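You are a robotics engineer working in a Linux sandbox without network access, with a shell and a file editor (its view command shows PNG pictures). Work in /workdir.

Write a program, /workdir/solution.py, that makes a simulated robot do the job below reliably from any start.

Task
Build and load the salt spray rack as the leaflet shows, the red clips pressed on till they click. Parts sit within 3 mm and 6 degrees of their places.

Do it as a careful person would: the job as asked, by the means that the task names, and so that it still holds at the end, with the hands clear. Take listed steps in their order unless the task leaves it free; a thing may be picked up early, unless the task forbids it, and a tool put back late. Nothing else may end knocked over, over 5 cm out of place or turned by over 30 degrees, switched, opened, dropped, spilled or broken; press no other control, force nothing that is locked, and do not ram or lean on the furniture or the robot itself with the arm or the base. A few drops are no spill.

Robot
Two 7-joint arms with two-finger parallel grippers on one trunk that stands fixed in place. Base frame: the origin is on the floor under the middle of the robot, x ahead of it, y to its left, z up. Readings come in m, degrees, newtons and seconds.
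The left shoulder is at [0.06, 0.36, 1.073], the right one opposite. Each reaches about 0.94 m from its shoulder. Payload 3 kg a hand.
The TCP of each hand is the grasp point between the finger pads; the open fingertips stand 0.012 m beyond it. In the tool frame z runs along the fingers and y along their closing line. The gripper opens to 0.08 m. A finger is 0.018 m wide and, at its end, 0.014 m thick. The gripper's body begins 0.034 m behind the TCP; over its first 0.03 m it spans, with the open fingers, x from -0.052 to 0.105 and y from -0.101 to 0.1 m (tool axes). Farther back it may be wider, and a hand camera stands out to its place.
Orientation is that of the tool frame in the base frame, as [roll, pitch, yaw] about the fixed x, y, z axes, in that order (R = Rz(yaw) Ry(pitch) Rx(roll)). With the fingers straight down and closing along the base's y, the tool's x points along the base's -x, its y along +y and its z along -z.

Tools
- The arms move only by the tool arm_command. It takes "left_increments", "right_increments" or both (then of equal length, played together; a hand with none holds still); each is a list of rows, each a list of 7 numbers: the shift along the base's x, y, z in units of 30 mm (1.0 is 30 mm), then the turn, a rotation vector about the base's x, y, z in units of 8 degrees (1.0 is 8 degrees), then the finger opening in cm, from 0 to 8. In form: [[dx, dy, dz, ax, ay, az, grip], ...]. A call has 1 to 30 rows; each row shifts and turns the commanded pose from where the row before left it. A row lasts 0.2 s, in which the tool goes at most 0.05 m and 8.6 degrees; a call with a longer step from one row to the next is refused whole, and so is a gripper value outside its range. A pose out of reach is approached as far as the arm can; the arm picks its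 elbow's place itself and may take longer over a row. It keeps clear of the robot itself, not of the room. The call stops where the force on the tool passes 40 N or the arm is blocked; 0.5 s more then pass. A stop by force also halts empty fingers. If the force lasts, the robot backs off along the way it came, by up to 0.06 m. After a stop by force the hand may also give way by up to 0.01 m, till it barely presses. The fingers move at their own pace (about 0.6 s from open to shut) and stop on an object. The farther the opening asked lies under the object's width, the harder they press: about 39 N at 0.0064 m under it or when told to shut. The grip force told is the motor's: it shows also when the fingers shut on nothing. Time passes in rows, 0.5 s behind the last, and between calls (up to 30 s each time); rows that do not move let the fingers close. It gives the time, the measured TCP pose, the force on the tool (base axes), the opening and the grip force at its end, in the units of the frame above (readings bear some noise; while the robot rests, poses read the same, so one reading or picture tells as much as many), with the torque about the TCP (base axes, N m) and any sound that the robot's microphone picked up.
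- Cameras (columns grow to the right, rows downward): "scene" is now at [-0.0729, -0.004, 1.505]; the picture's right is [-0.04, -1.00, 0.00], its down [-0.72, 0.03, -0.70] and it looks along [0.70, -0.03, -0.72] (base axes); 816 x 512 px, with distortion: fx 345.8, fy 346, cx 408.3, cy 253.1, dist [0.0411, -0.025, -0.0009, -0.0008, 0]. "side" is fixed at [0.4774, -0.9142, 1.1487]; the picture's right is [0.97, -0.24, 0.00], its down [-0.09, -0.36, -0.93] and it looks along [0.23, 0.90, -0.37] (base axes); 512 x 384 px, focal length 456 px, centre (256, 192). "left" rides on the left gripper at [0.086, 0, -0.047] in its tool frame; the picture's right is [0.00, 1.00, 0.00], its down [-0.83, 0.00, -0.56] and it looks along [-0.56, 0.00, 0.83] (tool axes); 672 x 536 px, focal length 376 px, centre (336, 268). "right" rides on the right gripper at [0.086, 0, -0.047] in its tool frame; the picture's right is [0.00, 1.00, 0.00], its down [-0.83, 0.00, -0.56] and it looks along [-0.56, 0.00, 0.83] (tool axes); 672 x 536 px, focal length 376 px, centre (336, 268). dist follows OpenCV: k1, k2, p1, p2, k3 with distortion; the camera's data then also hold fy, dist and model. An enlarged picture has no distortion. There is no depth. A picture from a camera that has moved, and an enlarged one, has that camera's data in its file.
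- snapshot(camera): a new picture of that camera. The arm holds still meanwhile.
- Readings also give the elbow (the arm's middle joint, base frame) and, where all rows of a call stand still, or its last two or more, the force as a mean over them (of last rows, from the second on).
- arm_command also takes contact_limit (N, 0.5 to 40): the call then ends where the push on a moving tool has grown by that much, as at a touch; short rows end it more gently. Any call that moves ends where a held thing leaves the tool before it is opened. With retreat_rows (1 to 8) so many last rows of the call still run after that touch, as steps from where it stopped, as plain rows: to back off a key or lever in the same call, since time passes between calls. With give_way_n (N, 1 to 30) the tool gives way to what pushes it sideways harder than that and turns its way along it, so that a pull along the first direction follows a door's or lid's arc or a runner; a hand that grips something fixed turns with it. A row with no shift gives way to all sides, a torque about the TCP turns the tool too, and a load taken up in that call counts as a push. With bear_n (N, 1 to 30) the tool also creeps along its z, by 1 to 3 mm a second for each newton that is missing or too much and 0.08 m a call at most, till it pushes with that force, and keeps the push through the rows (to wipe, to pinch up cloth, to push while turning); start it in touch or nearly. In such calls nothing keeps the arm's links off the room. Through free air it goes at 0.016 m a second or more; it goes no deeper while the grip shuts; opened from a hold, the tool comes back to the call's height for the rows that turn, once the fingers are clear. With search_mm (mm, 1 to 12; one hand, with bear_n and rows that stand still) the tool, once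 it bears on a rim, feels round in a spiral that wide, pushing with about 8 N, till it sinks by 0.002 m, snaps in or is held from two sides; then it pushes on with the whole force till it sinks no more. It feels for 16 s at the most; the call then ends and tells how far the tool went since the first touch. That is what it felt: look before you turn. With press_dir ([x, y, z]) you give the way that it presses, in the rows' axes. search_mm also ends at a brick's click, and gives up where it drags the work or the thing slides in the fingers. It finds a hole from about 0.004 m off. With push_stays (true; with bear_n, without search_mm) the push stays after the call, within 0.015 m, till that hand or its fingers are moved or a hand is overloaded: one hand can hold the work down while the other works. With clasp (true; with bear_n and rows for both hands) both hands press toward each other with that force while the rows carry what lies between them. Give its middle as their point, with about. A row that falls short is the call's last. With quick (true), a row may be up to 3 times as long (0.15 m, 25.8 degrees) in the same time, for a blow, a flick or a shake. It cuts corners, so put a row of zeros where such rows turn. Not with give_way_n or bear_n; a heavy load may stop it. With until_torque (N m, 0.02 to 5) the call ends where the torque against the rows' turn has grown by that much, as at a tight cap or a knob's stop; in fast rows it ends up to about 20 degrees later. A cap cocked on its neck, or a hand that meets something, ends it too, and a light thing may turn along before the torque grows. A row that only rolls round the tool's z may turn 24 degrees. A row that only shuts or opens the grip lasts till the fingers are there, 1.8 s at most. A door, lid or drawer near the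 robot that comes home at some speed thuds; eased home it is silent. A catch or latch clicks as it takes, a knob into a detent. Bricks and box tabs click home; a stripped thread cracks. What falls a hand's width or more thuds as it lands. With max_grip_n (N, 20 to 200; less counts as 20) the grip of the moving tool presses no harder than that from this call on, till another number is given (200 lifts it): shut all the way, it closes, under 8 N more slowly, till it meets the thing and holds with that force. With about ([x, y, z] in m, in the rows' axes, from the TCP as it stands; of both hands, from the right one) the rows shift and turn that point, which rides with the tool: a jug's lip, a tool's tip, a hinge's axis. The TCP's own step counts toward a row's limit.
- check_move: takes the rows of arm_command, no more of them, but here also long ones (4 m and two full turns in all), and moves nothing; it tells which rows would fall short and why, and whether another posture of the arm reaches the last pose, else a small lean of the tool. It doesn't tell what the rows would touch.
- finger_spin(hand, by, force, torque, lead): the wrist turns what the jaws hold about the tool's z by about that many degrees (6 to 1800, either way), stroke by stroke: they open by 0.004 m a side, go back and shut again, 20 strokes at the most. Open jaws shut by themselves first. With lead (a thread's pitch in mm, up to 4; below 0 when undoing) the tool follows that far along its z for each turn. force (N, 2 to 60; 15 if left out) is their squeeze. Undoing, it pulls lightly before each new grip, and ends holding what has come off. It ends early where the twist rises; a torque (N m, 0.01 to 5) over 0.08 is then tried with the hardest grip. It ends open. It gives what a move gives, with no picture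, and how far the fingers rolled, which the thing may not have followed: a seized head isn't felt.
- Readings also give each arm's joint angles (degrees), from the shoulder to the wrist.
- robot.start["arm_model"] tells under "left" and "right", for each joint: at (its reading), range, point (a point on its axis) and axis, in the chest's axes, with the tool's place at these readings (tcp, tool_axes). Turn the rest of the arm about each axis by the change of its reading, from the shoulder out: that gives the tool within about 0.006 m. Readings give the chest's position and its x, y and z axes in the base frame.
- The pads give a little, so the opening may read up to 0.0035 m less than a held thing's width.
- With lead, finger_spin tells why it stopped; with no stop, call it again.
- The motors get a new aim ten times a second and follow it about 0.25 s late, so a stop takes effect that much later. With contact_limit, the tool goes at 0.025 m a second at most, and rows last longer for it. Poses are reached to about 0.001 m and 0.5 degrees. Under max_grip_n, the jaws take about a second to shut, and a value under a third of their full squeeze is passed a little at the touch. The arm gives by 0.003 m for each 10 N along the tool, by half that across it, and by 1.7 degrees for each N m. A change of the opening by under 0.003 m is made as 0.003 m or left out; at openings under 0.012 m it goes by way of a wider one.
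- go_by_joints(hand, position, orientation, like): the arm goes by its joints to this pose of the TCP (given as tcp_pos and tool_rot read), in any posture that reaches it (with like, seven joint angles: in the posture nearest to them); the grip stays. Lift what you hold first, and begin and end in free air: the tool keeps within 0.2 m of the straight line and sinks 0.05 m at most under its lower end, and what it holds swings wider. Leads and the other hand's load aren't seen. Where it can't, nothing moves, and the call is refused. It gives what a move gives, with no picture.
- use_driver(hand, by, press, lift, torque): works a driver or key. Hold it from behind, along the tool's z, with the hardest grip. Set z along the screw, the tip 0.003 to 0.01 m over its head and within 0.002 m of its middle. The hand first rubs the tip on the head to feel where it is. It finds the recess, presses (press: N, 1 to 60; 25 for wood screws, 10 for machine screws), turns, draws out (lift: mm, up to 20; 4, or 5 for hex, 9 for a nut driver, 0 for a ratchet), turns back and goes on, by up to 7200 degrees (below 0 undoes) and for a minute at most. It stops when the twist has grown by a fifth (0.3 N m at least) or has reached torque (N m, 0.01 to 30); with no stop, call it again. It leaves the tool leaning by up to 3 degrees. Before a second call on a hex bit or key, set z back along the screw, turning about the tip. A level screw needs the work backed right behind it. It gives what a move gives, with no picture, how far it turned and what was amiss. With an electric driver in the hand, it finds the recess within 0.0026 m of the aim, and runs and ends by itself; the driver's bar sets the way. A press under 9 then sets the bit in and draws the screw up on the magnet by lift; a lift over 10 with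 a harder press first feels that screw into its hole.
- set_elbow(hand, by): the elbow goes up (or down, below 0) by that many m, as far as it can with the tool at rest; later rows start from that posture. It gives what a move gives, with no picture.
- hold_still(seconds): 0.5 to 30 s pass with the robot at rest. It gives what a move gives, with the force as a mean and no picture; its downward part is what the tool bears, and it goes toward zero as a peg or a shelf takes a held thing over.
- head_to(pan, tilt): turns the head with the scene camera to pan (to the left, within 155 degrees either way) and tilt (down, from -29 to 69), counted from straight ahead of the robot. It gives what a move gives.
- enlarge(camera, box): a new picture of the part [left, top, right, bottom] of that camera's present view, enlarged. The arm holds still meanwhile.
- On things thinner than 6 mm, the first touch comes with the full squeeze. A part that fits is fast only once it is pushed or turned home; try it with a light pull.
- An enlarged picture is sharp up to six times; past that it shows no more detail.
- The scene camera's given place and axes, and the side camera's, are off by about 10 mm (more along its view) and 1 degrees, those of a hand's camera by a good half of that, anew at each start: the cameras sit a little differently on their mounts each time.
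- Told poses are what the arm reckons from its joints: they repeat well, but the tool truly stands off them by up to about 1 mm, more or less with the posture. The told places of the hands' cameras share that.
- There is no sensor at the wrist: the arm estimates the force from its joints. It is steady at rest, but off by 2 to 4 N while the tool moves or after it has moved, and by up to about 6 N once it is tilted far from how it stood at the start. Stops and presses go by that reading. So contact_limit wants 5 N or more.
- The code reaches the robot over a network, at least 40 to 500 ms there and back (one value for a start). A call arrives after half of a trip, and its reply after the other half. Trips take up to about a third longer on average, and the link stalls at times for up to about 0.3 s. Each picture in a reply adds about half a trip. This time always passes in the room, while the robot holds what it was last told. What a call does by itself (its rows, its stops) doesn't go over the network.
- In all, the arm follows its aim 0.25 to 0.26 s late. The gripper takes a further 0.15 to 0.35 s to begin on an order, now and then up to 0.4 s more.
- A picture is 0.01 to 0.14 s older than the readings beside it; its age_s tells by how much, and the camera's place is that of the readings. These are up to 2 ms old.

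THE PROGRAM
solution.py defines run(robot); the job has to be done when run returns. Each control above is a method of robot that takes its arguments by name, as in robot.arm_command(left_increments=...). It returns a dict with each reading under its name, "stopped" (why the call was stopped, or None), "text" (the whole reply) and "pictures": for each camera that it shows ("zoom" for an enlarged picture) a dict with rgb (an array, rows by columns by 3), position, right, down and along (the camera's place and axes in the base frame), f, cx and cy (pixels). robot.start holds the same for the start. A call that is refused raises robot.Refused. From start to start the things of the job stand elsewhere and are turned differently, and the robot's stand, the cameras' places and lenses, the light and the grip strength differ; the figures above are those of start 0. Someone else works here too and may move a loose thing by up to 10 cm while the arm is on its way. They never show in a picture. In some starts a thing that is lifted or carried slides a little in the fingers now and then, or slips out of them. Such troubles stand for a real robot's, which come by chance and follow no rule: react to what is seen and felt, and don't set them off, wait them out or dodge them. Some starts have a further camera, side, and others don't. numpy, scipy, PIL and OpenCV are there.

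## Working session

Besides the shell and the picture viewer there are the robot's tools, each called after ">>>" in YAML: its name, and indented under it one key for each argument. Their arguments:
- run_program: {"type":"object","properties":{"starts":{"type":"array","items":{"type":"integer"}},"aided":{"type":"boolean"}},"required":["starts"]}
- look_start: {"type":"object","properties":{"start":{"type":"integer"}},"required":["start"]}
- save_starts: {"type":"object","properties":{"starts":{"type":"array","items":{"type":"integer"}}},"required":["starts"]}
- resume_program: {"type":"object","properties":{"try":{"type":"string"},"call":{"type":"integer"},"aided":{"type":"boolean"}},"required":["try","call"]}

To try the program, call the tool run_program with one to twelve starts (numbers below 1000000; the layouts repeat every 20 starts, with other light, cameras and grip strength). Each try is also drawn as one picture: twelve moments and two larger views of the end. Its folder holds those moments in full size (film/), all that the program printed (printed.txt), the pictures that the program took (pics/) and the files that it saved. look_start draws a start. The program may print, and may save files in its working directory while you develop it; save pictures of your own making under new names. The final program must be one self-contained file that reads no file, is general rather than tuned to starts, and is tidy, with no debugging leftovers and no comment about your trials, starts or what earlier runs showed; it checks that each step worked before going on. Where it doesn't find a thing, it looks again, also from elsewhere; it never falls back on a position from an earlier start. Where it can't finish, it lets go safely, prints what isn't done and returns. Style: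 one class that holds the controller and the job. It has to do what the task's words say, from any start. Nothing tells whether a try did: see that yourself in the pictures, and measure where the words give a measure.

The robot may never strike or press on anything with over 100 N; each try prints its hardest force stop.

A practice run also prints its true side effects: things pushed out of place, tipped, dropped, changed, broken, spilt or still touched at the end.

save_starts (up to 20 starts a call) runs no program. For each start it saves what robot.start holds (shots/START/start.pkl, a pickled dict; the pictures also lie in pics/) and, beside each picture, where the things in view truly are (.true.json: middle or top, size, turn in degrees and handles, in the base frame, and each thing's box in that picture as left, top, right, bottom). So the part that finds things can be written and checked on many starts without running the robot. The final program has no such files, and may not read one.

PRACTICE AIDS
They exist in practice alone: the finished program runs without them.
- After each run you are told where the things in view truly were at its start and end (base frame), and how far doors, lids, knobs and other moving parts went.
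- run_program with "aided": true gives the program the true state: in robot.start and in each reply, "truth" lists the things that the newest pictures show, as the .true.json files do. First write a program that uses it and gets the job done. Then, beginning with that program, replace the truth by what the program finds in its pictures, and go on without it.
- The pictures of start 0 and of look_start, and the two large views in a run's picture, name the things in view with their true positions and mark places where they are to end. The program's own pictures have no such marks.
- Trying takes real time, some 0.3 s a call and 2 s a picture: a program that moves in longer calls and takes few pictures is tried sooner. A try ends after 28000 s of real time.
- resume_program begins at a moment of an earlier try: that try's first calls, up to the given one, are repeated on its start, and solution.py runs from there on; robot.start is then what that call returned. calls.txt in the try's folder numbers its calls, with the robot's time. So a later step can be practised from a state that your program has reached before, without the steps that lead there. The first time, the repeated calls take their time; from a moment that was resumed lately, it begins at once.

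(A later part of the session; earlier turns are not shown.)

```bash
cd /workdir && cat src/a_geom.py src/b_shapes.py src/g_kinds.py
```

```text
"""Builds and loads the salt spray rack as its leaflet shows.

Every part is known by its shape. The hand cameras find each part and measure its pose by fitting
the shape's edges to the pictures. A planner picks the hand and the grip that can take the part
from where it lies to its place; where no single grip can, it puts the part down in between.
"""
from contextlib import suppress
from itertools import chain, islice, product
from types import SimpleNamespace as Record

import cv2
import numpy as np
from scipy import ndimage
from scipy.optimize import linear_sum_assignment
from scipy.spatial import ConvexHull
from scipy.spatial.transform import Rotation

MM = 0.001
DEG = np.pi / 180
X, Y, Z = np.eye(3)
HANDS = ("left", "right")
RANDOM = np.random.default_rng(0)


# ---------------------------------------------------------------------------------------------
# Poses: 4 x 4 matrices, single or stacked
# ---------------------------------------------------------------------------------------------

def pose(at=(0, 0, 0), axes=np.eye(3)):
    at, axes = np.asarray(at, float), np.asarray(axes, float)
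    out = np.zeros(np.broadcast_shapes(at.shape[:-1], axes.shape[:-2]) + (4, 4))
    out[..., :3, :3], out[..., :3, 3], out[..., 3, 3] = axes, at, 1
    return out


def turn(axis, degrees):
    """The pose turned about an axis through the origin."""
    spin = np.asarray(axis) * np.asarray(degrees)[..., None] * DEG
    return pose(axes=Rotation.from_rotvec(spin.reshape(-1, 3)).as_matrix().reshape(*spin.shape, 3))


def inverse(a):
    back = np.swapaxes(a[..., :3, :3], -1, -2)
    return pose(-(back @ a[..., :3, 3:])[..., 0], back)


def carry(a, points):
    """Points of a pose's own frame, in the outer frame."""
    points = np.asarray(points, float)
    shift = a[..., :3, 3] if points.ndim == 1 else a[..., None, :3, 3]
    return points @ np.swapaxes(a[..., :3, :3], -1, -2) + shift


def nudged(a, step):
    """A pose shifted by step[:3] and turned about its origin by step[3:], in the outer axes."""
    return pose(a[:3, 3] + step[:3], Rotation.from_rotvec(step[3:]).as_matrix() @ a[:3, :3])


def between(a, b):
    """The step that nudges pose a into pose b."""
    spin = Rotation.from_matrix(b[..., :3, :3] @ np.swapaxes(a[..., :3, :3], -1, -2)).as_rotvec()
    return np.concatenate([b[..., :3, 3] - a[..., :3, 3], spin], -1)


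def norm(v):
    return np.linalg.norm(v, axis=-1)


def unit(v):
    return v / np.maximum(norm(v), 1e-12)[..., None]


# ---------------------------------------------------------------------------------------------
# Shapes: unions of convex pieces, given in mm
# ---------------------------------------------------------------------------------------------

def box(x, y, z):
    """Corners of a box; each side is a (low, high) pair, or one size about zero."""
    sides = [(-s / 2, s / 2) if np.isscalar(s) else s for s in (x, y, z)]
    return np.array(list(product(*sides)), float)


def lathe(profile, sides=32, at=(0, 0)):
    """Corners of a body turned about z from (radius, z) pairs."""
    a = (np.arange(sides) + 0.0) * 2 * np.pi / sides
    return np.array([(at[0] + r * c, at[1] + r * s, z) for r, z in profile
                     for c, s in zip(np.cos(a), np.sin(a))])


def outline(corners, facing):
    """A closed line drawn on a face: the rim of a hole or of a label."""
    corners = np.asarray(corners, float) * MM
    return [(a, b, facing, facing) for a, b in zip(corners, np.roll(corners, -1, 0))]


def convex_piece(corners):
    points = np.asarray(corners, float) * MM
    hull = ConvexHull(points)
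    edges = []
    for i, face in enumerate(hull.simplices):
        for k, j in enumerate(hull.neighbors[i]):
            n1, n2 = hull.equations[i, :3], hull.equations[j, :3]
            if i < j and n1 @ n2 < 0.9999:
                edges.append((*points[np.delete(face, k)], n1, n2))
    planes = np.unique(hull.equations.round(7), axis=0)
    return Record(normals=planes[:, :3], offsets=planes[:, 3], edges=edges, faces=points[hull.simplices],
                  low=points.min(0), high=points.max(0))


def depth_outside(pieces, points, reach):
    """How far points lie outside some convex pieces (below zero: inside), up to reach."""
    out = np.full(len(points), reach)
    for piece in pieces:
        near = np.flatnonzero(((points > piece.low - reach) & (points < piece.high + reach)).all(1))
        out[near] = np.minimum(out[near], (points[near] @ piece.normals.T + piece.offsets).max(1))
    return out


def edge_points(lines, pieces, step):
    """Points along those lines that are not buried in some pieces, with the faces beside them."""
    rows = []
    for a, b, n1, n2 in lines:
        count = max(1, round(norm(b - a) / (step * MM)))
        rows += [(a + (b - a) * (i + 0.5) / count, unit(b - a), n1, n2) for i in range(count)]
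    at, along, n1, n2 = np.array(rows).transpose(1, 0, 2)
    bend = (n1 * n2).sum(1)
    across = unit(n1 - bend[:, None] * n2), unit(n2 - bend[:, None] * n1)
    probes = n1 - across[1], n2 - across[0], n1 + across[1], n2 + across[0]
    bare = np.all([depth_outside(pieces, at + 0.1 * MM * p, MM) > 0 for p in probes], 0)
    return Record(at=at[bare], along=along[bare], n1=n1[bare], n2=n2[bare],
                  sharp=((bend < 0.85) | (bend > 0.99995))[bare])


def shape(solids, lines=(), step=2):
    """A shape with its convex pieces, points along its edges and points on its skin."""
    pieces = [convex_piece(s) for s in solids]
    edges = edge_points([e for p in pieces for e in p.edges] + list(lines), pieces, step)
    faces = np.concatenate([p.faces for p in pieces])
    area = norm(np.cross(faces[:, 1] - faces[:, 0], faces[:, 2] - faces[:, 0])) / 2
    random = np.random.default_rng(0)
    chosen = random.choice(len(faces), 600, p=area / area.sum())
    skin = np.einsum("nk,nkd->nd", random.dirichlet((1, 1, 1), len(chosen)), faces[chosen])
    skin = skin[depth_outside(pieces, skin, MM) > -0.01 * MM]
    corners = np.concatenate(solids) * MM
    return Record(pieces=pieces, edges=edges, skin=skin, corners=corners[ConvexHull(corners).vertices],
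                  low=corners.min(0), high=corners.max(0), step=step * MM)


def lowest(form, where):
    return carry(where, form.corners)[..., 2].min(-1)


def middle_of(thing):
    return carry(thing.pose, (thing.shape.low + thing.shape.high) / 2)


def gaps(points, things, reach):
    """How far each point stays from the nearest of some things, up to reach."""
    flat = points.reshape(-1, 3)
    out = np.full(len(flat), reach)
    for thing in things:
        ends = carry(thing.pose, thing.shape.corners)
        near = np.flatnonzero(((flat > ends.min(0) - reach) & (flat < ends.max(0) + reach)).all(1))
        if len(near):
            local = carry(inverse(thing.pose), flat[near])
            out[near] = np.minimum(out[near], depth_outside(thing.shape.pieces, local, reach))
    return out.reshape(points.shape[:-1])


def hidden(points, eye, things, grow):
    """Which points have one of the things, grown a little, between them and the eye."""
    out = np.zeros(len(points), bool)
    for thing in things:
        back = inverse(thing.pose)
        local, origin = carry(back, points), carry(back, eye)
        rays = unit(local - origin)
        for piece in thing.shape.pieces:
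            middle = (piece.low + piece.high) / 2 - origin
            radius = norm(piece.high - piece.low) / 2 + 2 * abs(grow)
            near = np.flatnonzero(~out & (middle @ middle - (rays @ middle) ** 2 < radius ** 2))
            if len(near):
                a = local[near] @ piece.normals.T + piece.offsets - grow
                b = piece.normals @ origin + piece.offsets - grow
                t = a / np.where(a == b, 1e-12, a - b)
                enter, leave = np.where(a >= b, t, 0).max(1), np.where(a < b, t, 1).min(1)
                out[near] = enter < leave
    return out


# ---------------------------------------------------------------------------------------------
# The things of the job. Each part's origin is its lowest point on its axis when it is in place.
# ---------------------------------------------------------------------------------------------

def socket(length, width, depth, wall, lead, where):
    """The four walls of a slot that runs along x; their tops slope down to both sides."""
    section = [(0, -4), (0, depth), (lead, depth + lead), (wall - lead, depth + lead), (wall, depth), (wall, -4)]
    walls = []
    for s in (-1, 1):
        walls.append([(e * (length / 2 + wall), s * (width / 2 + d), z) for d, z in section for e in (-1, 1)])
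        walls.append([(s * (length / 2 + d), e * (width / 2 + lead), z) for d, z in section for e in (-1, 1)])
    return [carry(where, np.array(w) * MM) / MM for w in walls]


def flat_rectangle(x, y, z):
    return [(x[0], y[0], z), (x[1], y[0], z), (x[1], y[1], z), (x[0], y[1], z)]


def at_mm(x, y, z):
    return pose(np.array([x, y, z]) * MM)


PLATE = 14
CHEEK_SEATS = [at_mm(28, y, PLATE) for y in (85, -85)]
PANEL_SEAT = at_mm(-70, -55, PLATE) @ turn(Y, 20)
COLLECTOR_SEAT = at_mm(-60, 70, PLATE)
NOTCH, HOLE_PITCH = 26, 50

BASE = shape([box(180, 230, (0, PLATE)), lathe([(20.5, PLATE), (20.5, PLATE + 15)], at=(-60, 70))]
             + [w for seat in CHEEK_SEATS for w in socket(90.8, 8.8, 15, 7.2, 2, seat)]
             + socket(50.8, 2.6, 19, 4.6, 1.3, PANEL_SEAT @ turn(Z, 90)),
             outline(lathe([(16.5, PLATE + 15)], at=(-60, 70)), Z)
             + [line for y in (-50, 0, 50)
                for line in outline(flat_rectangle((-32, -20), (y - 20, y + 20), PLATE + 1), Z)], step=4)

FRAME_BOARD = shape([box(260, 220, (0, 8))]
                    + [box((-117, -13), (y - 11, y + 11), (8, 21)) for y in (20, 85)]
                    + [box((x - 5, x + 5), (-100, -30), (8, 22)) for x in (-100, -40)]
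                    + [box((22, 126), (y - 5, y + 5), (8, 18)) for y in (-55, 55)], step=4)

HOLDERS = [(x, y) for x in (-95, -35) for y in (-70, 0, 70)] + [(90, 0)]
SPECIMEN_BOARD = shape([box(260, 220, (0, 8)), box((28, 42), (-100, -36), (8, 24))]
                       + [lathe([(14, 8), (14, 32)], 20, at) for at in HOLDERS],
                       [line for at in HOLDERS for line in outline(lathe([(6.2, 32)], 12, at), Z)], step=4)


def upright_slab(section, thickness):
    return np.array([(x, y, z) for x, z in section for y in (-thickness / 2, thickness / 2)])


CHEEK = shape([box(90, 8, (0, 63)),
               upright_slab([(-17.5, 0), (17.5, 0), (17.5, 73), (15.5, 75), (-15.5, 75), (-17.5, 73)], 8)]
              + [upright_slab([(34.5 * s, 0), (45 * s, 0), (45 * s, 75), (36.5 * s, 75), (34.5 * s, 73)], 8)
                 for s in (-1, 1)])

BAR = shape([box(26, 160, (0, 12)), box(16, 200, (0, 12)), box(26, (90, 100), (0, 12)), box(26, (-100, -90), (0, 12))],
            [line for y in (-HOLE_PITCH, 0, HOLE_PITCH) for z, facing in ((12, Z), (0, -Z))
             for line in outline(lathe([(6.7, z)], 18, (0, y)), facing)])

CLIP = shape([box(85.6, 15.6, (9.2, 19.8)), box(22, (4.3, 7.8), (0, 10)), box(22, (-7.8, -4.3), (0, 10))], step=1.5)

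BOLT = shape([lathe([(4.8, 0), (5.9, 1.5), (5.9, 46)], 24), lathe([(10.39, 45), (10.39, 51.6), (9.4, 52.5)], 6)],
             step=1.5)

PANEL = shape([box(2, 50, (0, 70))])

COLLECTOR = shape([lathe([(16, 0), (16, 60)])], outline(lathe([(12.4, 60)]), Z))

FUNNEL = shape([lathe([(5, 0), (5, 26)], 24), lathe([(5, 25), (28, 53), (28, 63)])], outline(lathe([(26.5, 63)]), Z))

LEAFLET = shape([carry(turn(Y, 30), box((0, 4), 420, (3, 302))), box((0, 195), 420, (0, 3))], step=10)
TUB = shape([box(300, y, (0, 76)) for y in ((104, 108), (-108, -104))]
            + [box(x, 216, (0, 76)) for x in ((146, 150), (-150, -146))]
            + [lathe([(90, 70), (40, 140)], 16)], step=10)
RAG = shape([lathe([(85, 0), (75, 35), (40, 65)], 16)], step=10)

# The gripper in its tool frame. A finger is given for a shut gripper, on the side of +y.
FINGER = shape([box(18, (0, 14.5), (-6, 12)),
                np.r_[box(18, (8, 16), (-6, -6)), box(21, (11, 27), (-36, -21))]], step=4)
PALM = shape([box(43, 205, (-105, -34)), box((-52, -20), 36, (-84, -42)), box((72, 112), 32, (-86, -45)),
              np.r_[box((20, 20), 12, (-98, -84)), box((80, 80), 12, (-78, -64))],
              lathe([(46, -295), (46, -100)], 12), box(110, 175, (-148, -105))], step=10)
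CAMERA = at_mm(85.8, 0, -47.5) @ turn(Y, -34.2) @ turn(Z, 90)
DOWN = turn(Y, 180)

# Edges of the wide open fingers' pads, which a hand's camera sees in every picture.
PAD_LINES = [((8.7, 0, -5), (8.7, 0, -0.5)), ((8.7, 1, -6), (8.7, 8.4, -6)), ((8.7, 9.4, -5), (8.7, 9.4, 7)),
             ((7.7, 1.5, 10), (7.7, 12, 10)), ((-8.7, 1, -6), (-8.7, 7.5, -6)), ((8.7, 14.5, -5), (8.7, 14.5, 7)),
             ((-8.7, 0, -5), (-8.7, 0, -0.5)), ((7.7, 8.5, -6), (-7.7, 8.5, -6))]
OPEN_PADS = Record(pieces=[], edges=edge_points(
    [(*(np.add(ends, 40 * Y) * (1, side, 1) * MM), X, X) for ends in PAD_LINES for side in (-1, 1)], [], 1))


def finger_poses(opening):
    return [turn(Z, a) @ pose(Y * opening / 2) for a in (0, 180)]


# ---------------------------------------------------------------------------------------------
# Kinds of things: how they look, how they can lie, how they can be held, and where they belong
# ---------------------------------------------------------------------------------------------

PAD = pose(3 * MM * Z)
UPRIGHT = np.eye(4)[None]


def pinches(closing, toward, width, spots, leans, cost=0):
    """Grips that close along one axis of a part and come from another, leaning by some degrees.
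    The pads' foremost corner gets to one of the spots. Each is a tool pose, a width and a cost."""
    square = pose(axes=np.array([np.cross(closing, toward), closing, toward]).T)
    return [(pose((np.array(spot) - toward * 9 * (np.cos(lean * DEG) + abs(np.sin(lean * DEG)))) * MM)
             @ square @ turn(Y, lean) @ inverse(PAD), width * MM, cost) for spot in spots for lean in leans]


def half_turns(height):
    return np.r_[UPRIGHT, at_mm(0, 0, height / 2) @ turn(np.eye(3), 180) @ at_mm(0, 0, -height / 2)]


def fixture(name, form, colour, sure, blocks_view=True):
    """A thing that stays where it is. sure: the likeness from which on a find is not in doubt."""
    return Record(name=name, shape=form, colour=colour, count=1, rests=UPRIGHT, fixture=True, sure=sure,
                  blocks_view=blocks_view)


def part(name, form, colour, count, twins, grips, rests, depth, host=None, drop=1.5, squeeze=200,
         gives=((0, 0),), lookalikes=()):
    """twins: the turns that leave it looking the same. rests: the ways it can lie, each with the
    cost of putting it down so. depth: how far it goes into its seat. host: the kind of part that
    the seat is in. drop: how far it may slide down there by itself. squeeze: the hardest grip it
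    takes. gives: by how many degrees a grip may be rolled and swung, as the part yields to it."""
    tools, widths, costs = map(np.array, zip(*grips))
    return Record(name=name, shape=form, colour=colour, count=count, fixture=False, blocks_view=True,
                  twins=twins, grips=Record(tools=tools, widths=widths, costs=costs),
                  rests=np.array([r for r, _ in rests]), rest_costs=[c for _, c in rests],
                  depth=depth * MM, host=host, drop=drop * MM, squeeze=squeeze,
                  gives=np.array(gives), lookalikes=lookalikes)


def bolt(finish, colour):
    on_shank = [grip for x, y, _ in np.swapaxes(turn(Z, range(0, 60, 10))[:, :3, :3], 1, 2)
                for grip in pinches(y, x, 11.8, [4.5 * x + 29 * Z], range(-60, 61, 10), 2)]
    return part(finish + " bolt", BOLT, colour, 2, turn(Z, np.arange(0, 360, 60)),
                pinches(Y, -Z, 18, [(0, 0, 42)], range(-50, 51, 5)) + on_shank,
                [(np.eye(4), 6), (turn(X, 86), 1), (turn(X, 180), np.inf)], 45, BARS, drop=34,
                gives=[give for give in YIELDS if not give[0]])


TENS = range(-60, 61, 10)
YIELDS = list(product((0, -4, 4, -8, 8, -12, 12), (0, -15, 15, -30, 30, -45, 45)))
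TWOFOLD, ROUND = turn(Z, [0, 180]), turn(Z, np.arange(0, 360, 15))

RACK_BASE = fixture("base", BASE, "grey", 1, blocks_view=False)
BOARDS = [fixture("specimen board", SPECIMEN_BOARD, "wood", 1.33, blocks_view=False),
          fixture("frame board", FRAME_BOARD, "wood", 1.13, blocks_view=False)]
CLUTTER = [fixture("leaflet", LEAFLET, "cream", 1.26), fixture("tub", TUB, "cream", 1.03),
           fixture("rag", RAG, "yellow", 0.9)]

CHEEKS = part("cheek", CHEEK, "blue", 2, TWOFOLD,
              pinches(Y, -Z, 8, [(0, 0, 46)], TENS) + pinches(Y, -Z, 8, [(-30, 0, 40), (30, 0, 40)], TENS, 1),
              [(np.eye(4), 3), (turn(X, 90), np.inf)], 17, lookalikes=[at_mm(0, 0, 6), at_mm(0, 0, -6)])
BARS = part("bar", BAR, "white", 2, half_turns(12),
            [grip for y in (0, -25, 25, -45, 45, -68, 68, -94, 94)
             for grip in pinches(X, -Z, 26, [(0, y, 1.5)], range(-50, 51, 10), (y / 45) ** 2 + 8 * (abs(y) > 80))],
            [(np.eye(4), 0), (turn(Y, 90), np.inf)], 12, CHEEKS, drop=5,
            gives=YIELDS + [(side * roll, 0) for roll in (18, 24, 30) for side in (-1, 1)],
            lookalikes=[at_mm(0, y, 0) for y in (-20, -10, 10, 20)])
CLIPS = part("clip", CLIP, "red", 2, TWOFOLD,
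             pinches(Y, -Z, 15.6, [(0, 0, 4)], range(-60, 61, 5))
             + pinches(Y, -Z, 15.6, [(-8, 0, 4), (8, 0, 4)], (-45, -40, 40, 45), 0.5)
             + pinches(Y, -Z, 15.6, [(-27, 0, 10.5), (27, 0, 10.5)], TENS, 5)
             + pinches(Y, Z, 15.6, [(x, 0, 18.3) for x in (-27, 0, 27)], TENS)
             + pinches(Y, Z, 15.6, [(0, 0, 12), (0, 0, 7)], (-20, 0, 20), 2)
             + [grip for closing in (Z, -Z) for y, cost in ((6.3, 0), (1, 2))
                for grip in pinches(closing, Y, 10.6, [(-27, y, 14.5), (27, y, 14.5)], TENS, cost)],
             [(np.eye(4), 1), (turn(X, 90), 0), (turn(X, 180), 0), (turn(Y, 90), 2)], 9.2, CHEEKS, gives=YIELDS)
ZINC, YELLOW, BLACK = bolt("zinc", "grey"), bolt("yellow", "yellow"), bolt("black", "black")
PANELS = part("panel", PANEL, "mirror", 1, half_turns(70), pinches(Y, -Z, 50, [(0, 0, 47)], TENS),
              [(np.eye(4), np.inf), (turn(Y, 90), np.inf)], 20.5, squeeze=20)
COLLECTORS = part("collector", COLLECTOR, "cream", 1, ROUND, pinches(Y, -Z, 32, [(0, 0, 37)], range(-130, 131, 10)),
                  [(np.eye(4), 0), (turn(X, 90), 4)], 15, squeeze=20, lookalikes=[half_turns(60)[1]])
FUNNELS = part("funnel", FUNNEL, "orange", 1, ROUND, pinches(Y, -Z, 56, [(0, 0, 47)], range(-130, 131, 10)),
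               [(np.eye(4), 4), (turn(X, 67), 2), (turn(X, 180), np.inf)], 34.7, COLLECTORS, squeeze=20)
FRAME_PARTS = [CHEEKS, BARS, CLIPS]
PARTS = FRAME_PARTS + [FUNNELS, PANELS, COLLECTORS, YELLOW, BLACK, ZINC]

# The leaflet's steps: for each, the kinds of part and their seats on the base.
BAR_SEATS = [at_mm(28 + x, 0, PLATE + 63) for x in (NOTCH, -NOTCH)]
STEPS = [[(CHEEKS, seat) for seat in CHEEK_SEATS[::-1]],
         [(BARS, seat) for seat in BAR_SEATS],
         [(CLIPS, seat @ at_mm(0, 0, 75 - 9.2)) for seat in CHEEK_SEATS[::-1]],
         [(kind, seat @ at_mm(0, y * HOLE_PITCH, 12 - 45))
          for seat in BAR_SEATS for kind, y in ((ZINC, 1), (YELLOW, 0), (BLACK, -1))],
         [(PANELS, PANEL_SEAT)],
         [(COLLECTORS, COLLECTOR_SEAT)],
         [(FUNNELS, COLLECTOR_SEAT @ at_mm(0, 0, 60 - 34.7))]]

# Where the boards keep their parts.
HOMES = [(CHEEKS, FRAME_BOARD, at_mm(-65, y, 8)) for y in (20, 85)] + [(PANELS, SPECIMEN_BOARD, at_mm(35, -68, 8))]
```

```bash
cd /workdir && cat src/c_vision.py src/d_arm.py src/e_relief.py src/f_search.py
```

```text
# ---------------------------------------------------------------------------------------------
# Pictures: fitting the edges of a shape
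# ---------------------------------------------------------------------------------------------

def make_view(picture, lens):
    """A picture with its camera's pose and the strength of its edges in every direction."""
    axes = np.array([picture["right"], picture["down"], picture["along"]]).T
    told = pose(picture["position"], Rotation.from_matrix(axes).as_matrix())
    rgb = cv2.GaussianBlur(picture["rgb"].astype(np.float32), (0, 0), 1.0)
    light = np.log(rgb + 40)
    gx, gy = (cv2.Sobel(light, cv2.CV_32F, *d, scale=1 / 8) for d in ((1, 0), (0, 1)))
    slant = np.dstack([(gx * gx - gy * gy).sum(2), 2 * (gx * gy).sum(2)])
    noise = np.sqrt(np.percentile(norm(slant[::3, ::3]), 40))
    return Record(rgb=rgb, slant=slant, faint=max(0.008, 3 * noise), fingers=[],
                  told=told, lens=lens, sway=Record(pose=np.eye(4)), camera=told @ lens.pose, f=picture["f"],
                  centre=np.array([picture["cx"], picture["cy"]]) - 0.5, size=np.array(rgb.shape[1::-1]))


def project(view, points):
    """Pixels and depths of points."""
    local = (points - view.camera[:3, 3]) @ view.camera[:3, :3]
    depth = np.maximum(local[..., 2], 0.01)
    return local[..., :2] / depth[..., None] * view.f + view.centre, depth


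def in_frame(view, pixels, border=3):
    return ((pixels > border) & (pixels < view.size - 1 - border)).all(-1)


def sample(image, pixels):
    """Values of an image at a two-dimensional array of pixels; zero outside."""
    return cv2.remap(image, pixels.astype(np.float32), None, cv2.INTER_LINEAR)


def pick(image, pixels):
    """Values of an image at any array of pixels; zero outside."""
    flat = pixels.reshape(-1, 2)
    values = sample(image, np.resize(flat, (len(flat) // 2000 + 1, 2000, 2)))
    return values.reshape(-1, *image.shape[2:])[:len(flat)].reshape(pixels.shape[:-1] + image.shape[2:])


def seen_edges(view, form, where, others=()):
    """The points on the edges of a shape that a view shows, with their normals in the picture."""
    edges, eye = form.edges, view.camera[:3, 3]
    sight = unit(carry(inverse(where), eye) - edges.at)
    c1, c2 = (sight * edges.n1).sum(1), (sight * edges.n2).sum(1)
    rim = c1 * c2 < 0
    keep = np.flatnonzero((rim | edges.sharp & (np.maximum(c1, c2) > 0.15))
                          & (np.abs((sight * edges.along).sum(1)) < 0.95))
    points = carry(where, edges.at[keep])
    show = in_frame(view, project(view, points)[0])
    show &= ~hidden(points, eye, [Record(shape=form, pose=where)], -0.03 * MM)
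    show &= ~hidden(points, eye, others, 0.3 * MM) & ~hidden(points, eye, view.fingers, 1.2 * MM)
    keep, points = keep[show], points[show]
    pixels, depth = project(view, points)
    along = unit(project(view, points + 0.1 * MM * edges.along[keep] @ where[:3, :3].T)[0] - pixels)
    return Record(at=edges.at[keep], pixels=pixels, normal=along[:, ::-1] * (1, -1),
                  scale=view.f / depth, rim=rim[keep])


def find_edges(view, seen, reach):
    """For each point, the strongest edges across it within reach: offsets in pixels, and trust."""
    span = int(np.clip(reach * seen.scale.mean(), 4, 90))
    steps = np.arange(-span, span + 1)
    nx, ny = seen.normal.T[:, :, None]
    line = seen.pixels[:, None] + steps[:, None] * seen.normal[:, None]
    side = (seen.normal[:, ::-1] * (1, -1))[:, None]
    slant = np.mean([sample(view.slant, line + k * side) for k in (-2, 0, 2)], 0)
    power = np.sqrt(np.maximum(slant[..., 0] * (nx * nx - ny * ny) + slant[..., 1] * 2 * nx * ny, 0))
    before, here, after = power[:, :-2], power[:, 1:-1], power[:, 2:]
    peaks = np.where((here >= before) & (here > after) & (here > view.faint), here, 0)
    best = np.argsort(-peaks, 1)[:, :5]
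    before, here, after, peaks = (np.take_along_axis(a, best, 1) for a in (before, here, after, peaks))
    offsets = steps[1:-1][best] + (after - before) / np.maximum(4 * here - 2 * before - 2 * after, 1e-9)
    return np.where(peaks > 0, offsets, 1e3), peaks / (peaks + 4 * view.faint)


def edge_terms(view, seen, found, where, blur):
    """Residuals of a shape's edge points, their weights, and how they follow a shift of the points."""
    offsets, trust = found
    points = carry(where, seen.at)
    pixels, depth = project(view, points)
    misses = offsets - ((pixels - seen.pixels) * seen.normal).sum(1)[:, None]
    sigma = np.maximum(blur * seen.scale, 0.8)
    votes = trust * np.exp(-0.5 * (misses / sigma[:, None]) ** 2)
    best = votes.argmax(1)[:, None]
    miss, vote = (np.take_along_axis(a, best, 1)[:, 0] for a in (misses, votes))
    pull = np.c_[seen.normal * view.f, -((pixels - view.centre) * seen.normal).sum(1)] / depth[:, None]
    return points, miss, vote / (votes.sum(1) + 0.15) / sigma ** 2, pull @ view.camera[:3, :3].T


def fit(views, form, start, reach, others=(), slack=None, about=None):
    """The pose near start at which a shape's edges best meet those of the views.

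    slack holds the expected errors of start, as a shift and a turn in the frame about, or in its
    own. Returns the pose and the share of the visible edges that the pictures confirm."""
    slack = np.repeat([2 * reach, 0.3], 3) if slack is None else np.asarray(slack)
    about, lever = start if about is None else about, np.eye(6)
    lever[:3, 3:] = np.cross(np.eye(3), start[:3, 3] - about[:3, 3])
    hold = np.kron(np.eye(2), about[:3, :3].T) @ lever / slack[:, None]
    where = start
    while True:
        looks = [(v, seen_edges(v, form, where, others)) for v in views]
        looks = [(v, s, find_edges(v, s, reach)) for v, s in looks if len(s.at) > 5]
        if not looks:
            return start, 0.0
        for blur in reach * np.array([0.6, 0.5, 0.4, 0.3, 0.25]):
            matrix, vector = hold.T @ hold, hold.T @ hold @ between(where, start)
            for view, seen, found in looks:
                points, miss, weight, pull = edge_terms(view, seen, found, where, blur)
                slope = np.c_[pull, np.cross(points - where[:3, 3], pull)]
                weight = weight * min(1, 40 / len(weight))
                matrix += slope.T @ (slope * weight[:, None])
                vector += slope.T @ (miss * weight)
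            where = nudged(where, np.linalg.solve(matrix, vector))
        if reach < 1.5 * MM:
            return where, support(views, form, where, others)
        reach *= 0.55


def support(views, form, where, others=()):
    """The share of a shape's visible edges that have an edge of the picture right beside them."""
    hits, count = 0, 0
    for view in views:
        seen = seen_edges(view, form, where, others)
        if len(seen.at) > 5:
            offsets, _ = find_edges(view, seen, 1.5 * MM)
            weight = np.where(seen.rim, 1, 0.4)
            hits += weight @ (np.abs(offsets).min(1) < np.maximum(0.7 * MM * seen.scale, 1.2))
            count += weight.sum()
    return hits / (count + 10)


def adjust(views, things, reaches, pad_views=()):
    """Moves some level things, the cameras on their mounts and each single view a little,
    till the things' edges meet those of the views and the pads' edges those of the pad views."""
    pads = Record(shape=OPEN_PADS, pose=np.eye(4))
    pairs = [(v, t, [o for o in things if o is not t]) for v, t in product(views, things)
             if norm(v.told[:3, 3] - t.pose[:3, 3]) < 0.6] + [(v, pads, []) for v in pad_views]
    unknowns = {id(t): (t, t.pose, (0.05, 0.05, 0.01, 1e-4, 1e-4, 0.3)) for t in things}
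    for view in views:
        unknowns[id(view.lens)] = view.lens, np.eye(4), np.repeat([6 * MM, 0.7 * DEG], 3)
        unknowns[id(view.sway)] = view.sway, np.eye(4), np.repeat([0.6 * MM, 0.1 * DEG], 3)
    slots = {key: 6 * i + np.arange(6) for i, key in enumerate(unknowns)}
    hold = np.concatenate([slack for _, _, slack in unknowns.values()]) ** -2
    for reach in np.array(reaches) * MM:
        looks = [(v, t, seen_edges(v, t.shape, t.pose, others)) for v, t, others in pairs]
        looks = [(v, t, s, find_edges(v, s, reach)) for v, t, s in looks if len(s.at) > 5]
        for blur in reach * np.array([0.6, 0.45, 0.35, 0.25]):
            matrix = np.diag(hold)
            vector = hold * np.concatenate([between(u.pose, start) for u, start, _ in unknowns.values()])
            for view, thing, seen, found in looks:
                points, miss, weight, pull = edge_terms(view, seen, found, thing.pose, blur / (4 if thing is pads else 1))
                by_thing = np.c_[pull, np.cross(points - thing.pose[:3, 3], pull)]
                by_camera = -np.c_[pull @ view.told[:3, :3], np.cross(points - view.camera[:3, 3], pull) @ view.told[:3, :3]]
                moved = [(u, s) for u, s in ((thing, by_thing), (view.lens, by_camera), (view.sway, by_camera)) if id(u) in slots]
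                columns, slope = np.concatenate([slots[id(u)] for u, _ in moved]), np.hstack([s for _, s in moved])
                weight = weight * min(1, 40 / len(weight))
                matrix[np.ix_(columns, columns)] += slope.T @ (slope * weight[:, None])
                vector[columns] += slope.T @ (miss * weight)
            for (unknown, _, _), step in zip(unknowns.values(), np.linalg.solve(matrix, vector).reshape(-1, 6)):
                unknown.pose = nudged(unknown.pose, step)
            for view in [*views, *pad_views]:
                view.camera = view.told @ view.lens.pose @ view.sway.pose


def pad_view(views):
    """What one camera's views with the fingers wide open have in common, in the tool's frame.
    Shifts the camera on its mount to where the pads fit it best."""
    lens = views[0].lens
    view = Record(**{**vars(views[0]), "slant": np.median([v.slant for v in views], 0), "fingers": [],
                     "told": CAMERA, "camera": CAMERA @ lens.pose, "sway": Record(pose=np.eye(4))})
    seen = seen_edges(view, OPEN_PADS, np.eye(4))
    shifts = np.mgrid[-5:5:0.4, -3:3:0.3, -6:6:0.4].reshape(3, -1).T * MM
    nx, ny = seen.normal[::2].T
    slant = pick(view.slant, project(view, seen.at[::2] - shifts[:, None])[0])
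    power = np.sqrt(np.maximum(slant[..., 0] * (nx * nx - ny * ny) + slant[..., 1] * 2 * nx * ny, 0))
    lens.pose = pose(shifts[(power / (power + 0.05)).mean(1).argmax()] @ CAMERA[:3, :3]) @ lens.pose
    for each in [view, *views]:
        each.camera = each.told @ lens.pose @ each.sway.pose
    return view


# ---------------------------------------------------------------------------------------------
# The arms' joints
# ---------------------------------------------------------------------------------------------

def make_arm(model, chest):
    axes = unit(np.array(model["axis"]) @ chest[:3, :3].T)
    tool = chest @ pose(model["tcp"], Rotation.from_matrix(np.array(model["tool_axes"]).T).as_matrix())
    low, high = np.array(model["range"]).T * DEG
    return Record(axes=axes, points=carry(chest, model["point"]), tool=tool, low=low, high=high,
                  at=np.array(model["at"]) * DEG, twist_sign=-np.sign(axes[6] @ tool[:3, 2]))


def forward(arm, joints):
    """Tool poses, and the points and axes of the joints, for a stack of joint angles."""
    spin, shift = np.tile(np.eye(3), (len(joints), 1, 1)), np.zeros((len(joints), 3))
    points, axes = [], []
    for axis, point, angle in zip(arm.axes, arm.points, (joints - arm.at).T[:, :, None, None]):
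        points.append(spin @ point + shift)
        axes.append(spin @ axis)
        k = np.cross(np.eye(3), axis)
        spin = spin @ (np.eye(3) + np.sin(angle) * k + (1 - np.cos(angle)) * (k @ k))
        shift = points[-1] - spin @ point
    return pose(shift, spin) @ arm.tool, np.stack(points, 1), np.stack(axes, 1)


def solve_arm(arm, tools):
    """Joint angles with the elbow up for a stack of tool poses, and how strained each posture is
    (infinite where the pose is out of reach)."""
    easy = np.array([0, 25, 0, 100, 0, 55, 0]) * DEG
    care = np.array([0, 0, 0.5, 0, 0.15, 0, 0])
    middle = (arm.low[6] + arm.high[6]) / 2
    joints = np.tile(easy, (len(tools), 1))
    joints[:, 6] = arm.twist_sign * lean_and_twist(tools)[1]
    low = np.r_[arm.low[:3], 27 * DEG, arm.low[4:6], -99]
    high = np.r_[arm.high[:6], 99]
    for i in range(16):
        now, points, axes = forward(arm, joints)
        error = between(now, tools) * [1, 1, 1, 0.3, 0.3, 0.3]
        slope = np.concatenate([np.cross(axes, now[:, None, :3, 3] - points), 0.3 * axes], 2)
        drift = care * (easy - joints) * (i < 11)
        square = np.swapaxes(slope, 1, 2) @ slope + np.eye(6) * (0.002 if i < 5 else 0.0001)
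        rest = error - np.einsum("nj,njk->nk", drift, slope)
        step = drift + (slope @ np.linalg.solve(square, rest[..., None]))[..., 0]
        joints = np.clip(joints + step / np.maximum(1, np.abs(step).max(1) / 0.5)[:, None], low, high)
    joints[:, 6] = (joints[:, 6] - middle + np.pi) % (2 * np.pi) + middle - np.pi
    room = np.minimum(joints - arm.low, arm.high - joints) / DEG
    elbow, wrist = joints[:, 3] / DEG, joints[:, 5] / DEG
    strain = (np.maximum(0, 30 - room.min(1)) / 15) ** 2 + (np.maximum(0, 60 - elbow) / 15) ** 2 \
        + (np.maximum(0, wrist - 110) / 20) ** 2 + (joints[:, 2] / DEG / 40) ** 2 + (joints[:, 4] / DEG / 70) ** 2
    return joints, np.where((norm(error) < MM) & (room.min(1) > 6) & (elbow > 33) & (wrist < 150), strain, np.inf)


def lean_and_twist(tools):
    """A tool's orientation as a turn about the vertical, followed by a lean from straight down."""
    fingers = tools[..., :3, 2]
    lean = unit(np.cross(-Z, fingers)) * np.arccos(np.clip(-fingers[..., 2:], -1, 1))
    level = Rotation.from_rotvec(-lean).as_matrix() @ tools[..., :3, :3]
    return lean, np.arctan2(-level[..., 1, 0], -level[..., 0, 0])


def tool_pose(at, lean, twist):
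    return pose(at, Rotation.from_rotvec(lean).as_matrix()) @ turn(Z, twist / DEG) @ DOWN


# ---------------------------------------------------------------------------------------------
# Room to move: the bench as a map of heights, in cells of 1 mm
# ---------------------------------------------------------------------------------------------

MAP_CORNER, MAP_SIZE = np.array([0.3, -0.8]), np.array([1000, 1600])


def height_map(things, bench):
    heights = np.full(MAP_SIZE, bench, np.float32)
    for thing in things:
        for piece in thing.shape.pieces:
            ends = (carry(thing.pose, piece.faces.reshape(-1, 3))[:, :2] - MAP_CORNER) / MM
            low, high = np.clip([ends.min(0), ends.max(0) + 2], 0, MAP_SIZE).astype(int)
            x, y = np.ix_(*(MAP_CORNER[k] + np.arange(low[k], high[k]) * MM for k in (0, 1)))
            normals = piece.normals @ thing.pose[:3, :3].T
            top, bottom = np.inf, -np.inf
            for (a, b, c), offset in zip(normals, piece.offsets - normals @ thing.pose[:3, 3]):
                z = -(a * x + b * y + offset) / (c if abs(c) > 1e-6 else 1e-6)
                top, bottom = (np.minimum(top, z), bottom) if c >= -1e-6 else (top, np.maximum(bottom, z))
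            patch = heights[low[0]:high[0], low[1]:high[1]]
            np.maximum(patch, np.where(top >= bottom, top, bench), out=patch, casting="unsafe")
    return heights


def widened(heights, mm):
    """The map with everything on it grown sideways."""
    corner = round(mm * 0.29)
    square, diamond = 2 * (mm - 2 * corner) + 1, cv2.getStructuringElement(cv2.MORPH_CROSS, (3, 3))
    heights = cv2.dilate(heights, np.ones((square, square), np.uint8))
    return cv2.dilate(heights, diamond, iterations=2 * corner) if corner else heights


def ground(heights, points):
    cells = np.clip(np.rint((points[..., :2] - MAP_CORNER) / MM).astype(int), 0, MAP_SIZE - 1)
    return heights[cells[..., 0], cells[..., 1]]


def headroom(heights, points):
    """How far each set of points could sink before it meets something."""
    return (points[..., 2] - ground(heights, points)).min(-1)


def sparse(points, spacing):
    """One of the points from each cube of a grid."""
    return points[np.unique(np.rint(points / spacing), axis=0, return_index=True)[1]]


FINGER_POINTS = np.r_[box(18, (0, 14.5), (12, -6)) * MM, sparse(FINGER.edges.at, 6 * MM)]
PALM_POINTS = np.r_[PALM.corners, sparse(np.r_[PALM.edges.at, PALM.skin], 22 * MM)]
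JOINT_POINTS = lathe([(60, 0), (48, -36), (25, -55)], 10) * MM


def finger_points(openings):
    points = FINGER_POINTS + np.multiply.outer(openings, Y / 2)[..., None, :]
    return np.concatenate([points, points * (1, -1, 1)], -2)


def wrist_points(arm, joints):
    """Points on the underside of the wrist and of the forearm next to it."""
    points = forward(arm, joints)[1]
    middles = np.stack([points[:, 5], 0.75 * points[:, 5] + 0.25 * points[:, 3]], 1)
    return (middles[:, :, None] + JOINT_POINTS).reshape(len(joints), 2 * len(JOINT_POINTS), 3)


# ---------------------------------------------------------------------------------------------
# Searching pictures for a thing whose pose is not known
# ---------------------------------------------------------------------------------------------

# Hue and its leeway in degrees, then the ranges of strength and of lightness against the grey base.
COLOURS = dict(red=(-8, 25, (0.3, 9), (-9, 9)), orange=(-48, 17, (0.6, 9), (-9, 9)),
               yellow=(-80, 13, (0.45, 9), (-9, 9)), wood=(-56, 22, (0.2, 0.6), (-9, 9)),
               blue=(128, 40, (0.15, 9), (-9, 9)), green=(-148, 35, (0.18, 9), (-9, 9)),
               grey=(0, 999, (-1, 0.17), (-0.6, 9)), white=(0, 999, (-1, 0.19), (0.2, 9)),
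               black=(0, 999, (-1, 0.33), (-9, -0.5)), cream=(-45, 35, (0.02, 0.22), (-0.5, 9)),
               mirror=(-56, 130, (-1, 0.6), (-1.1, 9)))
LEVEL = np.array([1, 1, 0, 0, 0, 1])


def tint(view, colour):
    """How well each pixel of a view shows a colour, from 0 to 1."""
    r, g, b = (np.log(view.rgb + 12) - np.log(view.lens.grey + 12).astype(np.float32)).transpose(2, 0, 1)
    hue, leeway, strength, lightness = COLOURS[colour]
    off = np.abs((np.arctan2(b - g, r - g) / DEG - hue + 180) % 360 - 180)
    s, light = np.hypot(r - g, b - g), np.maximum(np.maximum(r, g), b)
    margins = (leeway - off) / 8, (s - strength[0]) / 0.08, (strength[1] - s) / 0.08, \
        (light - lightness[0]) / 0.2, (lightness[1] - light) / 0.2
    return np.clip(np.min(margins, 0) + 0.5, 0, 1).astype(np.float32)


def cover(view, things, grow):
    """The pixels in which a view shows some things, grown by a few."""
    mask = np.zeros(view.rgb.shape[:2], np.uint8)
    for thing in things:
        for piece in thing.shape.pieces:
            pixels = project(view, carry(thing.pose, piece.faces.reshape(-1, 3)))[0]
            cv2.fillConvexPoly(mask, cv2.convexHull(np.rint(pixels).astype(np.int32)), 1)
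    return cv2.dilate(mask, np.ones((2 * grow + 1,) * 2, np.uint8))


def without(view, things):
    """A view with the edges of some known things wiped out."""
    mask = np.zeros(view.rgb.shape[:2], np.uint8)
    for thing in things:
        seen = seen_edges(view, thing.shape, thing.pose, [t for t in things if t is not thing])
        half = seen.normal[:, ::-1] * (1, -1) * (thing.shape.step / 2 * seen.scale)[:, None]
        cv2.polylines(mask, np.rint(np.stack([seen.pixels - half, seen.pixels + half], 1)).astype(np.int32), False, 1, 4)
    return Record(**{**vars(view), "slant": view.slant * (1 - mask)[..., None]})


def clues(view, colour, known, blur):
    """What a view shows beside some known things: a colour, the run of its edges, their nearness."""
    lines = view.slant / (norm(view.slant)[..., None] + (2.5 * view.faint) ** 2)
    near = cv2.dilate(norm(lines), np.ones((8 * blur + 3,) * 2, np.uint8))
    layers = np.dstack([tint(view, colour), 1.6 * blur * cv2.GaussianBlur(lines, (0, 0), 1.5 * blur), near])
    free = 1 - (cover(view, view.fingers, 10) | cover(view, known, 1)).astype(np.float32)
    return Record(view=view, layers=layers * free[..., None], free=free)


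def likeness(evidence, form, poses):
    """How well each of many poses of a shape agrees with the views in its colour and in its edges."""
    edges = form.edges
    some = np.random.default_rng(0).permutation(len(edges.at))[:260]
    at, along, n1, n2, sharp = (a[some] for a in (edges.at, edges.along, edges.n1, edges.n2, edges.sharp))
    points, ahead, skin = carry(poses, at), carry(poses, at + 0.1 * MM * along), carry(poses, form.skin[:40])
    sums = np.zeros((4, len(poses)))
    for clue in evidence:
        pixels = project(clue.view, skin)[0]
        sums[:2] += pick(clue.layers, pixels)[..., 0].sum(1), pick(clue.free, pixels).sum(1)
        eye = carry(inverse(poses), clue.view.camera[:3, 3])
        c1, c2 = eye @ n1.T - (at * n1).sum(1), eye @ n2.T - (at * n2).sum(1)
        shown = np.nonzero((c1 * c2 < 0) | sharp & (np.minimum(c1, c2) > 0))
        pixels = project(clue.view, points[shown])[0]
        dx, dy = unit(project(clue.view, ahead[shown])[0] - pixels).T
        weight, seen = np.where(c1[shown] * c2[shown] < 0, 1, 0.4), pick(clue.layers, pixels)
        agree = np.minimum(seen[:, 1] * (dy * dy - dx * dx) - seen[:, 2] * 2 * dx * dy, 1.2)
        sums[2:] += [np.bincount(shown[0], weight * a, len(poses)) for a in (agree, pick(clue.free, pixels))]
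    return sums[0] / (sums[1] + 20), sums[2] / (sums[3] + 20)


def heat_map(evidence, grid):
    """How well the views agree on the colour, with edges near, at the points of a grid."""
    votes, voters = 0, 0
    for clue in evidence:
        pixels = project(clue.view, grid)[0]
        votes += pick(clue.layers[..., 0] * clue.layers[..., 3], pixels)
        voters += pick(clue.free, pixels)
    return ndimage.gaussian_filter((votes / (voters + 0.7)) ** 4, 0.7)


def best_guess(evidence, kind, spot, bench):
    """The likeliest pose of a kind of thing that takes in a spot, bred from random ones."""
    form, count = kind.shape, 1200
    free = LEVEL if kind.fixture else np.ones(6)
    size, middle = norm(form.high - form.low), (form.high + form.low) / 2
    flips = pose(middle) @ (turn(Z, [90, 180, 270]) if kind.fixture else turn(np.eye(3), 180)) @ pose(-middle)
    lean = RANDOM.normal(0, 20, count) * (RANDOM.random(count) < 0.3) * free[3]
    poses = turn(Z, RANDOM.uniform(0, 360, count)) @ turn(X, lean) @ turn(Z, RANDOM.uniform(0, 360, count)) \
        @ kind.rests[RANDOM.integers(len(kind.rests), size=count)]
    inside = form.skin[RANDOM.integers(len(form.skin), size=count)]
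    poses = pose(spot + RANDOM.normal(0, 3 * MM, (count, 3))) @ poses @ pose(-inside)
    height = lowest(form, poses) - bench
    poses[:, 2, 3] += np.clip(height, 0, 0.1 * free[2]) * (RANDOM.random(count) < 0.7) - height
    for spread in (0.12, 0.08, 0.06, 0.04, 0.03, 0.02, 0.01):
        best = poses[np.argsort(-np.add(*likeness(evidence, form, poses)))[:20]]
        steps = RANDOM.normal(0, spread, (200, 6)) * free * np.r_[0.3 * (form.high - form.low) + 0.3 * size, 2, 2, 2]
        steps *= RANDOM.random((200, 6)) < 0.45
        moves = pose(middle + steps[:, :3], Rotation.from_rotvec(steps[:, 3:]).as_matrix()) @ pose(-middle)
        poses = np.concatenate([best, np.repeat(best, 10, 0) @ moves, *(best[:6, None] @ flips)])
        poses[:, 2, 3] += np.maximum(0, bench - lowest(form, poses))
    return poses[np.add(*likeness(evidence, form, poses)).argmax()]


def standing_guesses(evidence, form, grid):
    """The likeliest of the places of a grid for a round thing that stands upright."""
    heat = sum(heat_map(evidence, grid + share * form.high[2] * Z) for share in (0.5, 0.95))
    spots = grid.reshape(-1, 3)[np.argsort(-heat.ravel())[:1500]]
    scores = np.add(*likeness(evidence, form, pose(spots)))
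    for _ in range(4):
        best = spots[scores.argmax()]
        scores[norm(spots - best) < 0.015] = -1
        yield pose(best)


def levelled(kind, where):
    """A part's pose, tipped into the nearest of the ways it can lie, on the same ground."""
    ups = (kind.rests[:, None] @ kind.twins)[..., 2, :3].reshape(-1, 3) @ where[:3, :3].T
    up, middle = ups[ups[:, 2].argmax()], carry(where, (kind.shape.low + kind.shape.high) / 2)
    tipped = pose(middle) @ turn(unit(np.cross(up, Z)), np.arccos(min(up[2], 1)) / DEG) @ pose(-middle) @ where
    return pose(Z * (lowest(kind.shape, where) - lowest(kind.shape, tipped))) @ tipped


def polish(views, kind, guess, others):
    """Fits a part from a guess, and from the poses that it is easily mistaken for. Returns the
    best pose and its support."""
    first = fit(views, kind.shape, guess, 3 * MM, others)
    starts = [levelled(kind, first[0]), *(first[0] @ other for other in kind.lookalikes)]
    fits = [first] + [fit(views, kind.shape, s, 3 * MM, others) for s in starts if norm(between(s, first[0])) > 0.004]
    return max(fits, key=lambda f: f[1] + 0.02 * f[0][2, 2])


def settled(kind, where, heights):
    """A part's pose, put exactly flat on the ground under it if it nearly lies so."""
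    flat = levelled(kind, where)
    points = carry(flat, kind.shape.edges.at)
    flat[2, 3] -= headroom(heights, points[points[:, 2] < points[:, 2].min() + 0.5 * MM])
    apart = norm(carry(flat, kind.shape.corners) - carry(where, kind.shape.corners)).max()
    return flat if apart < 2.5 * MM else where
```

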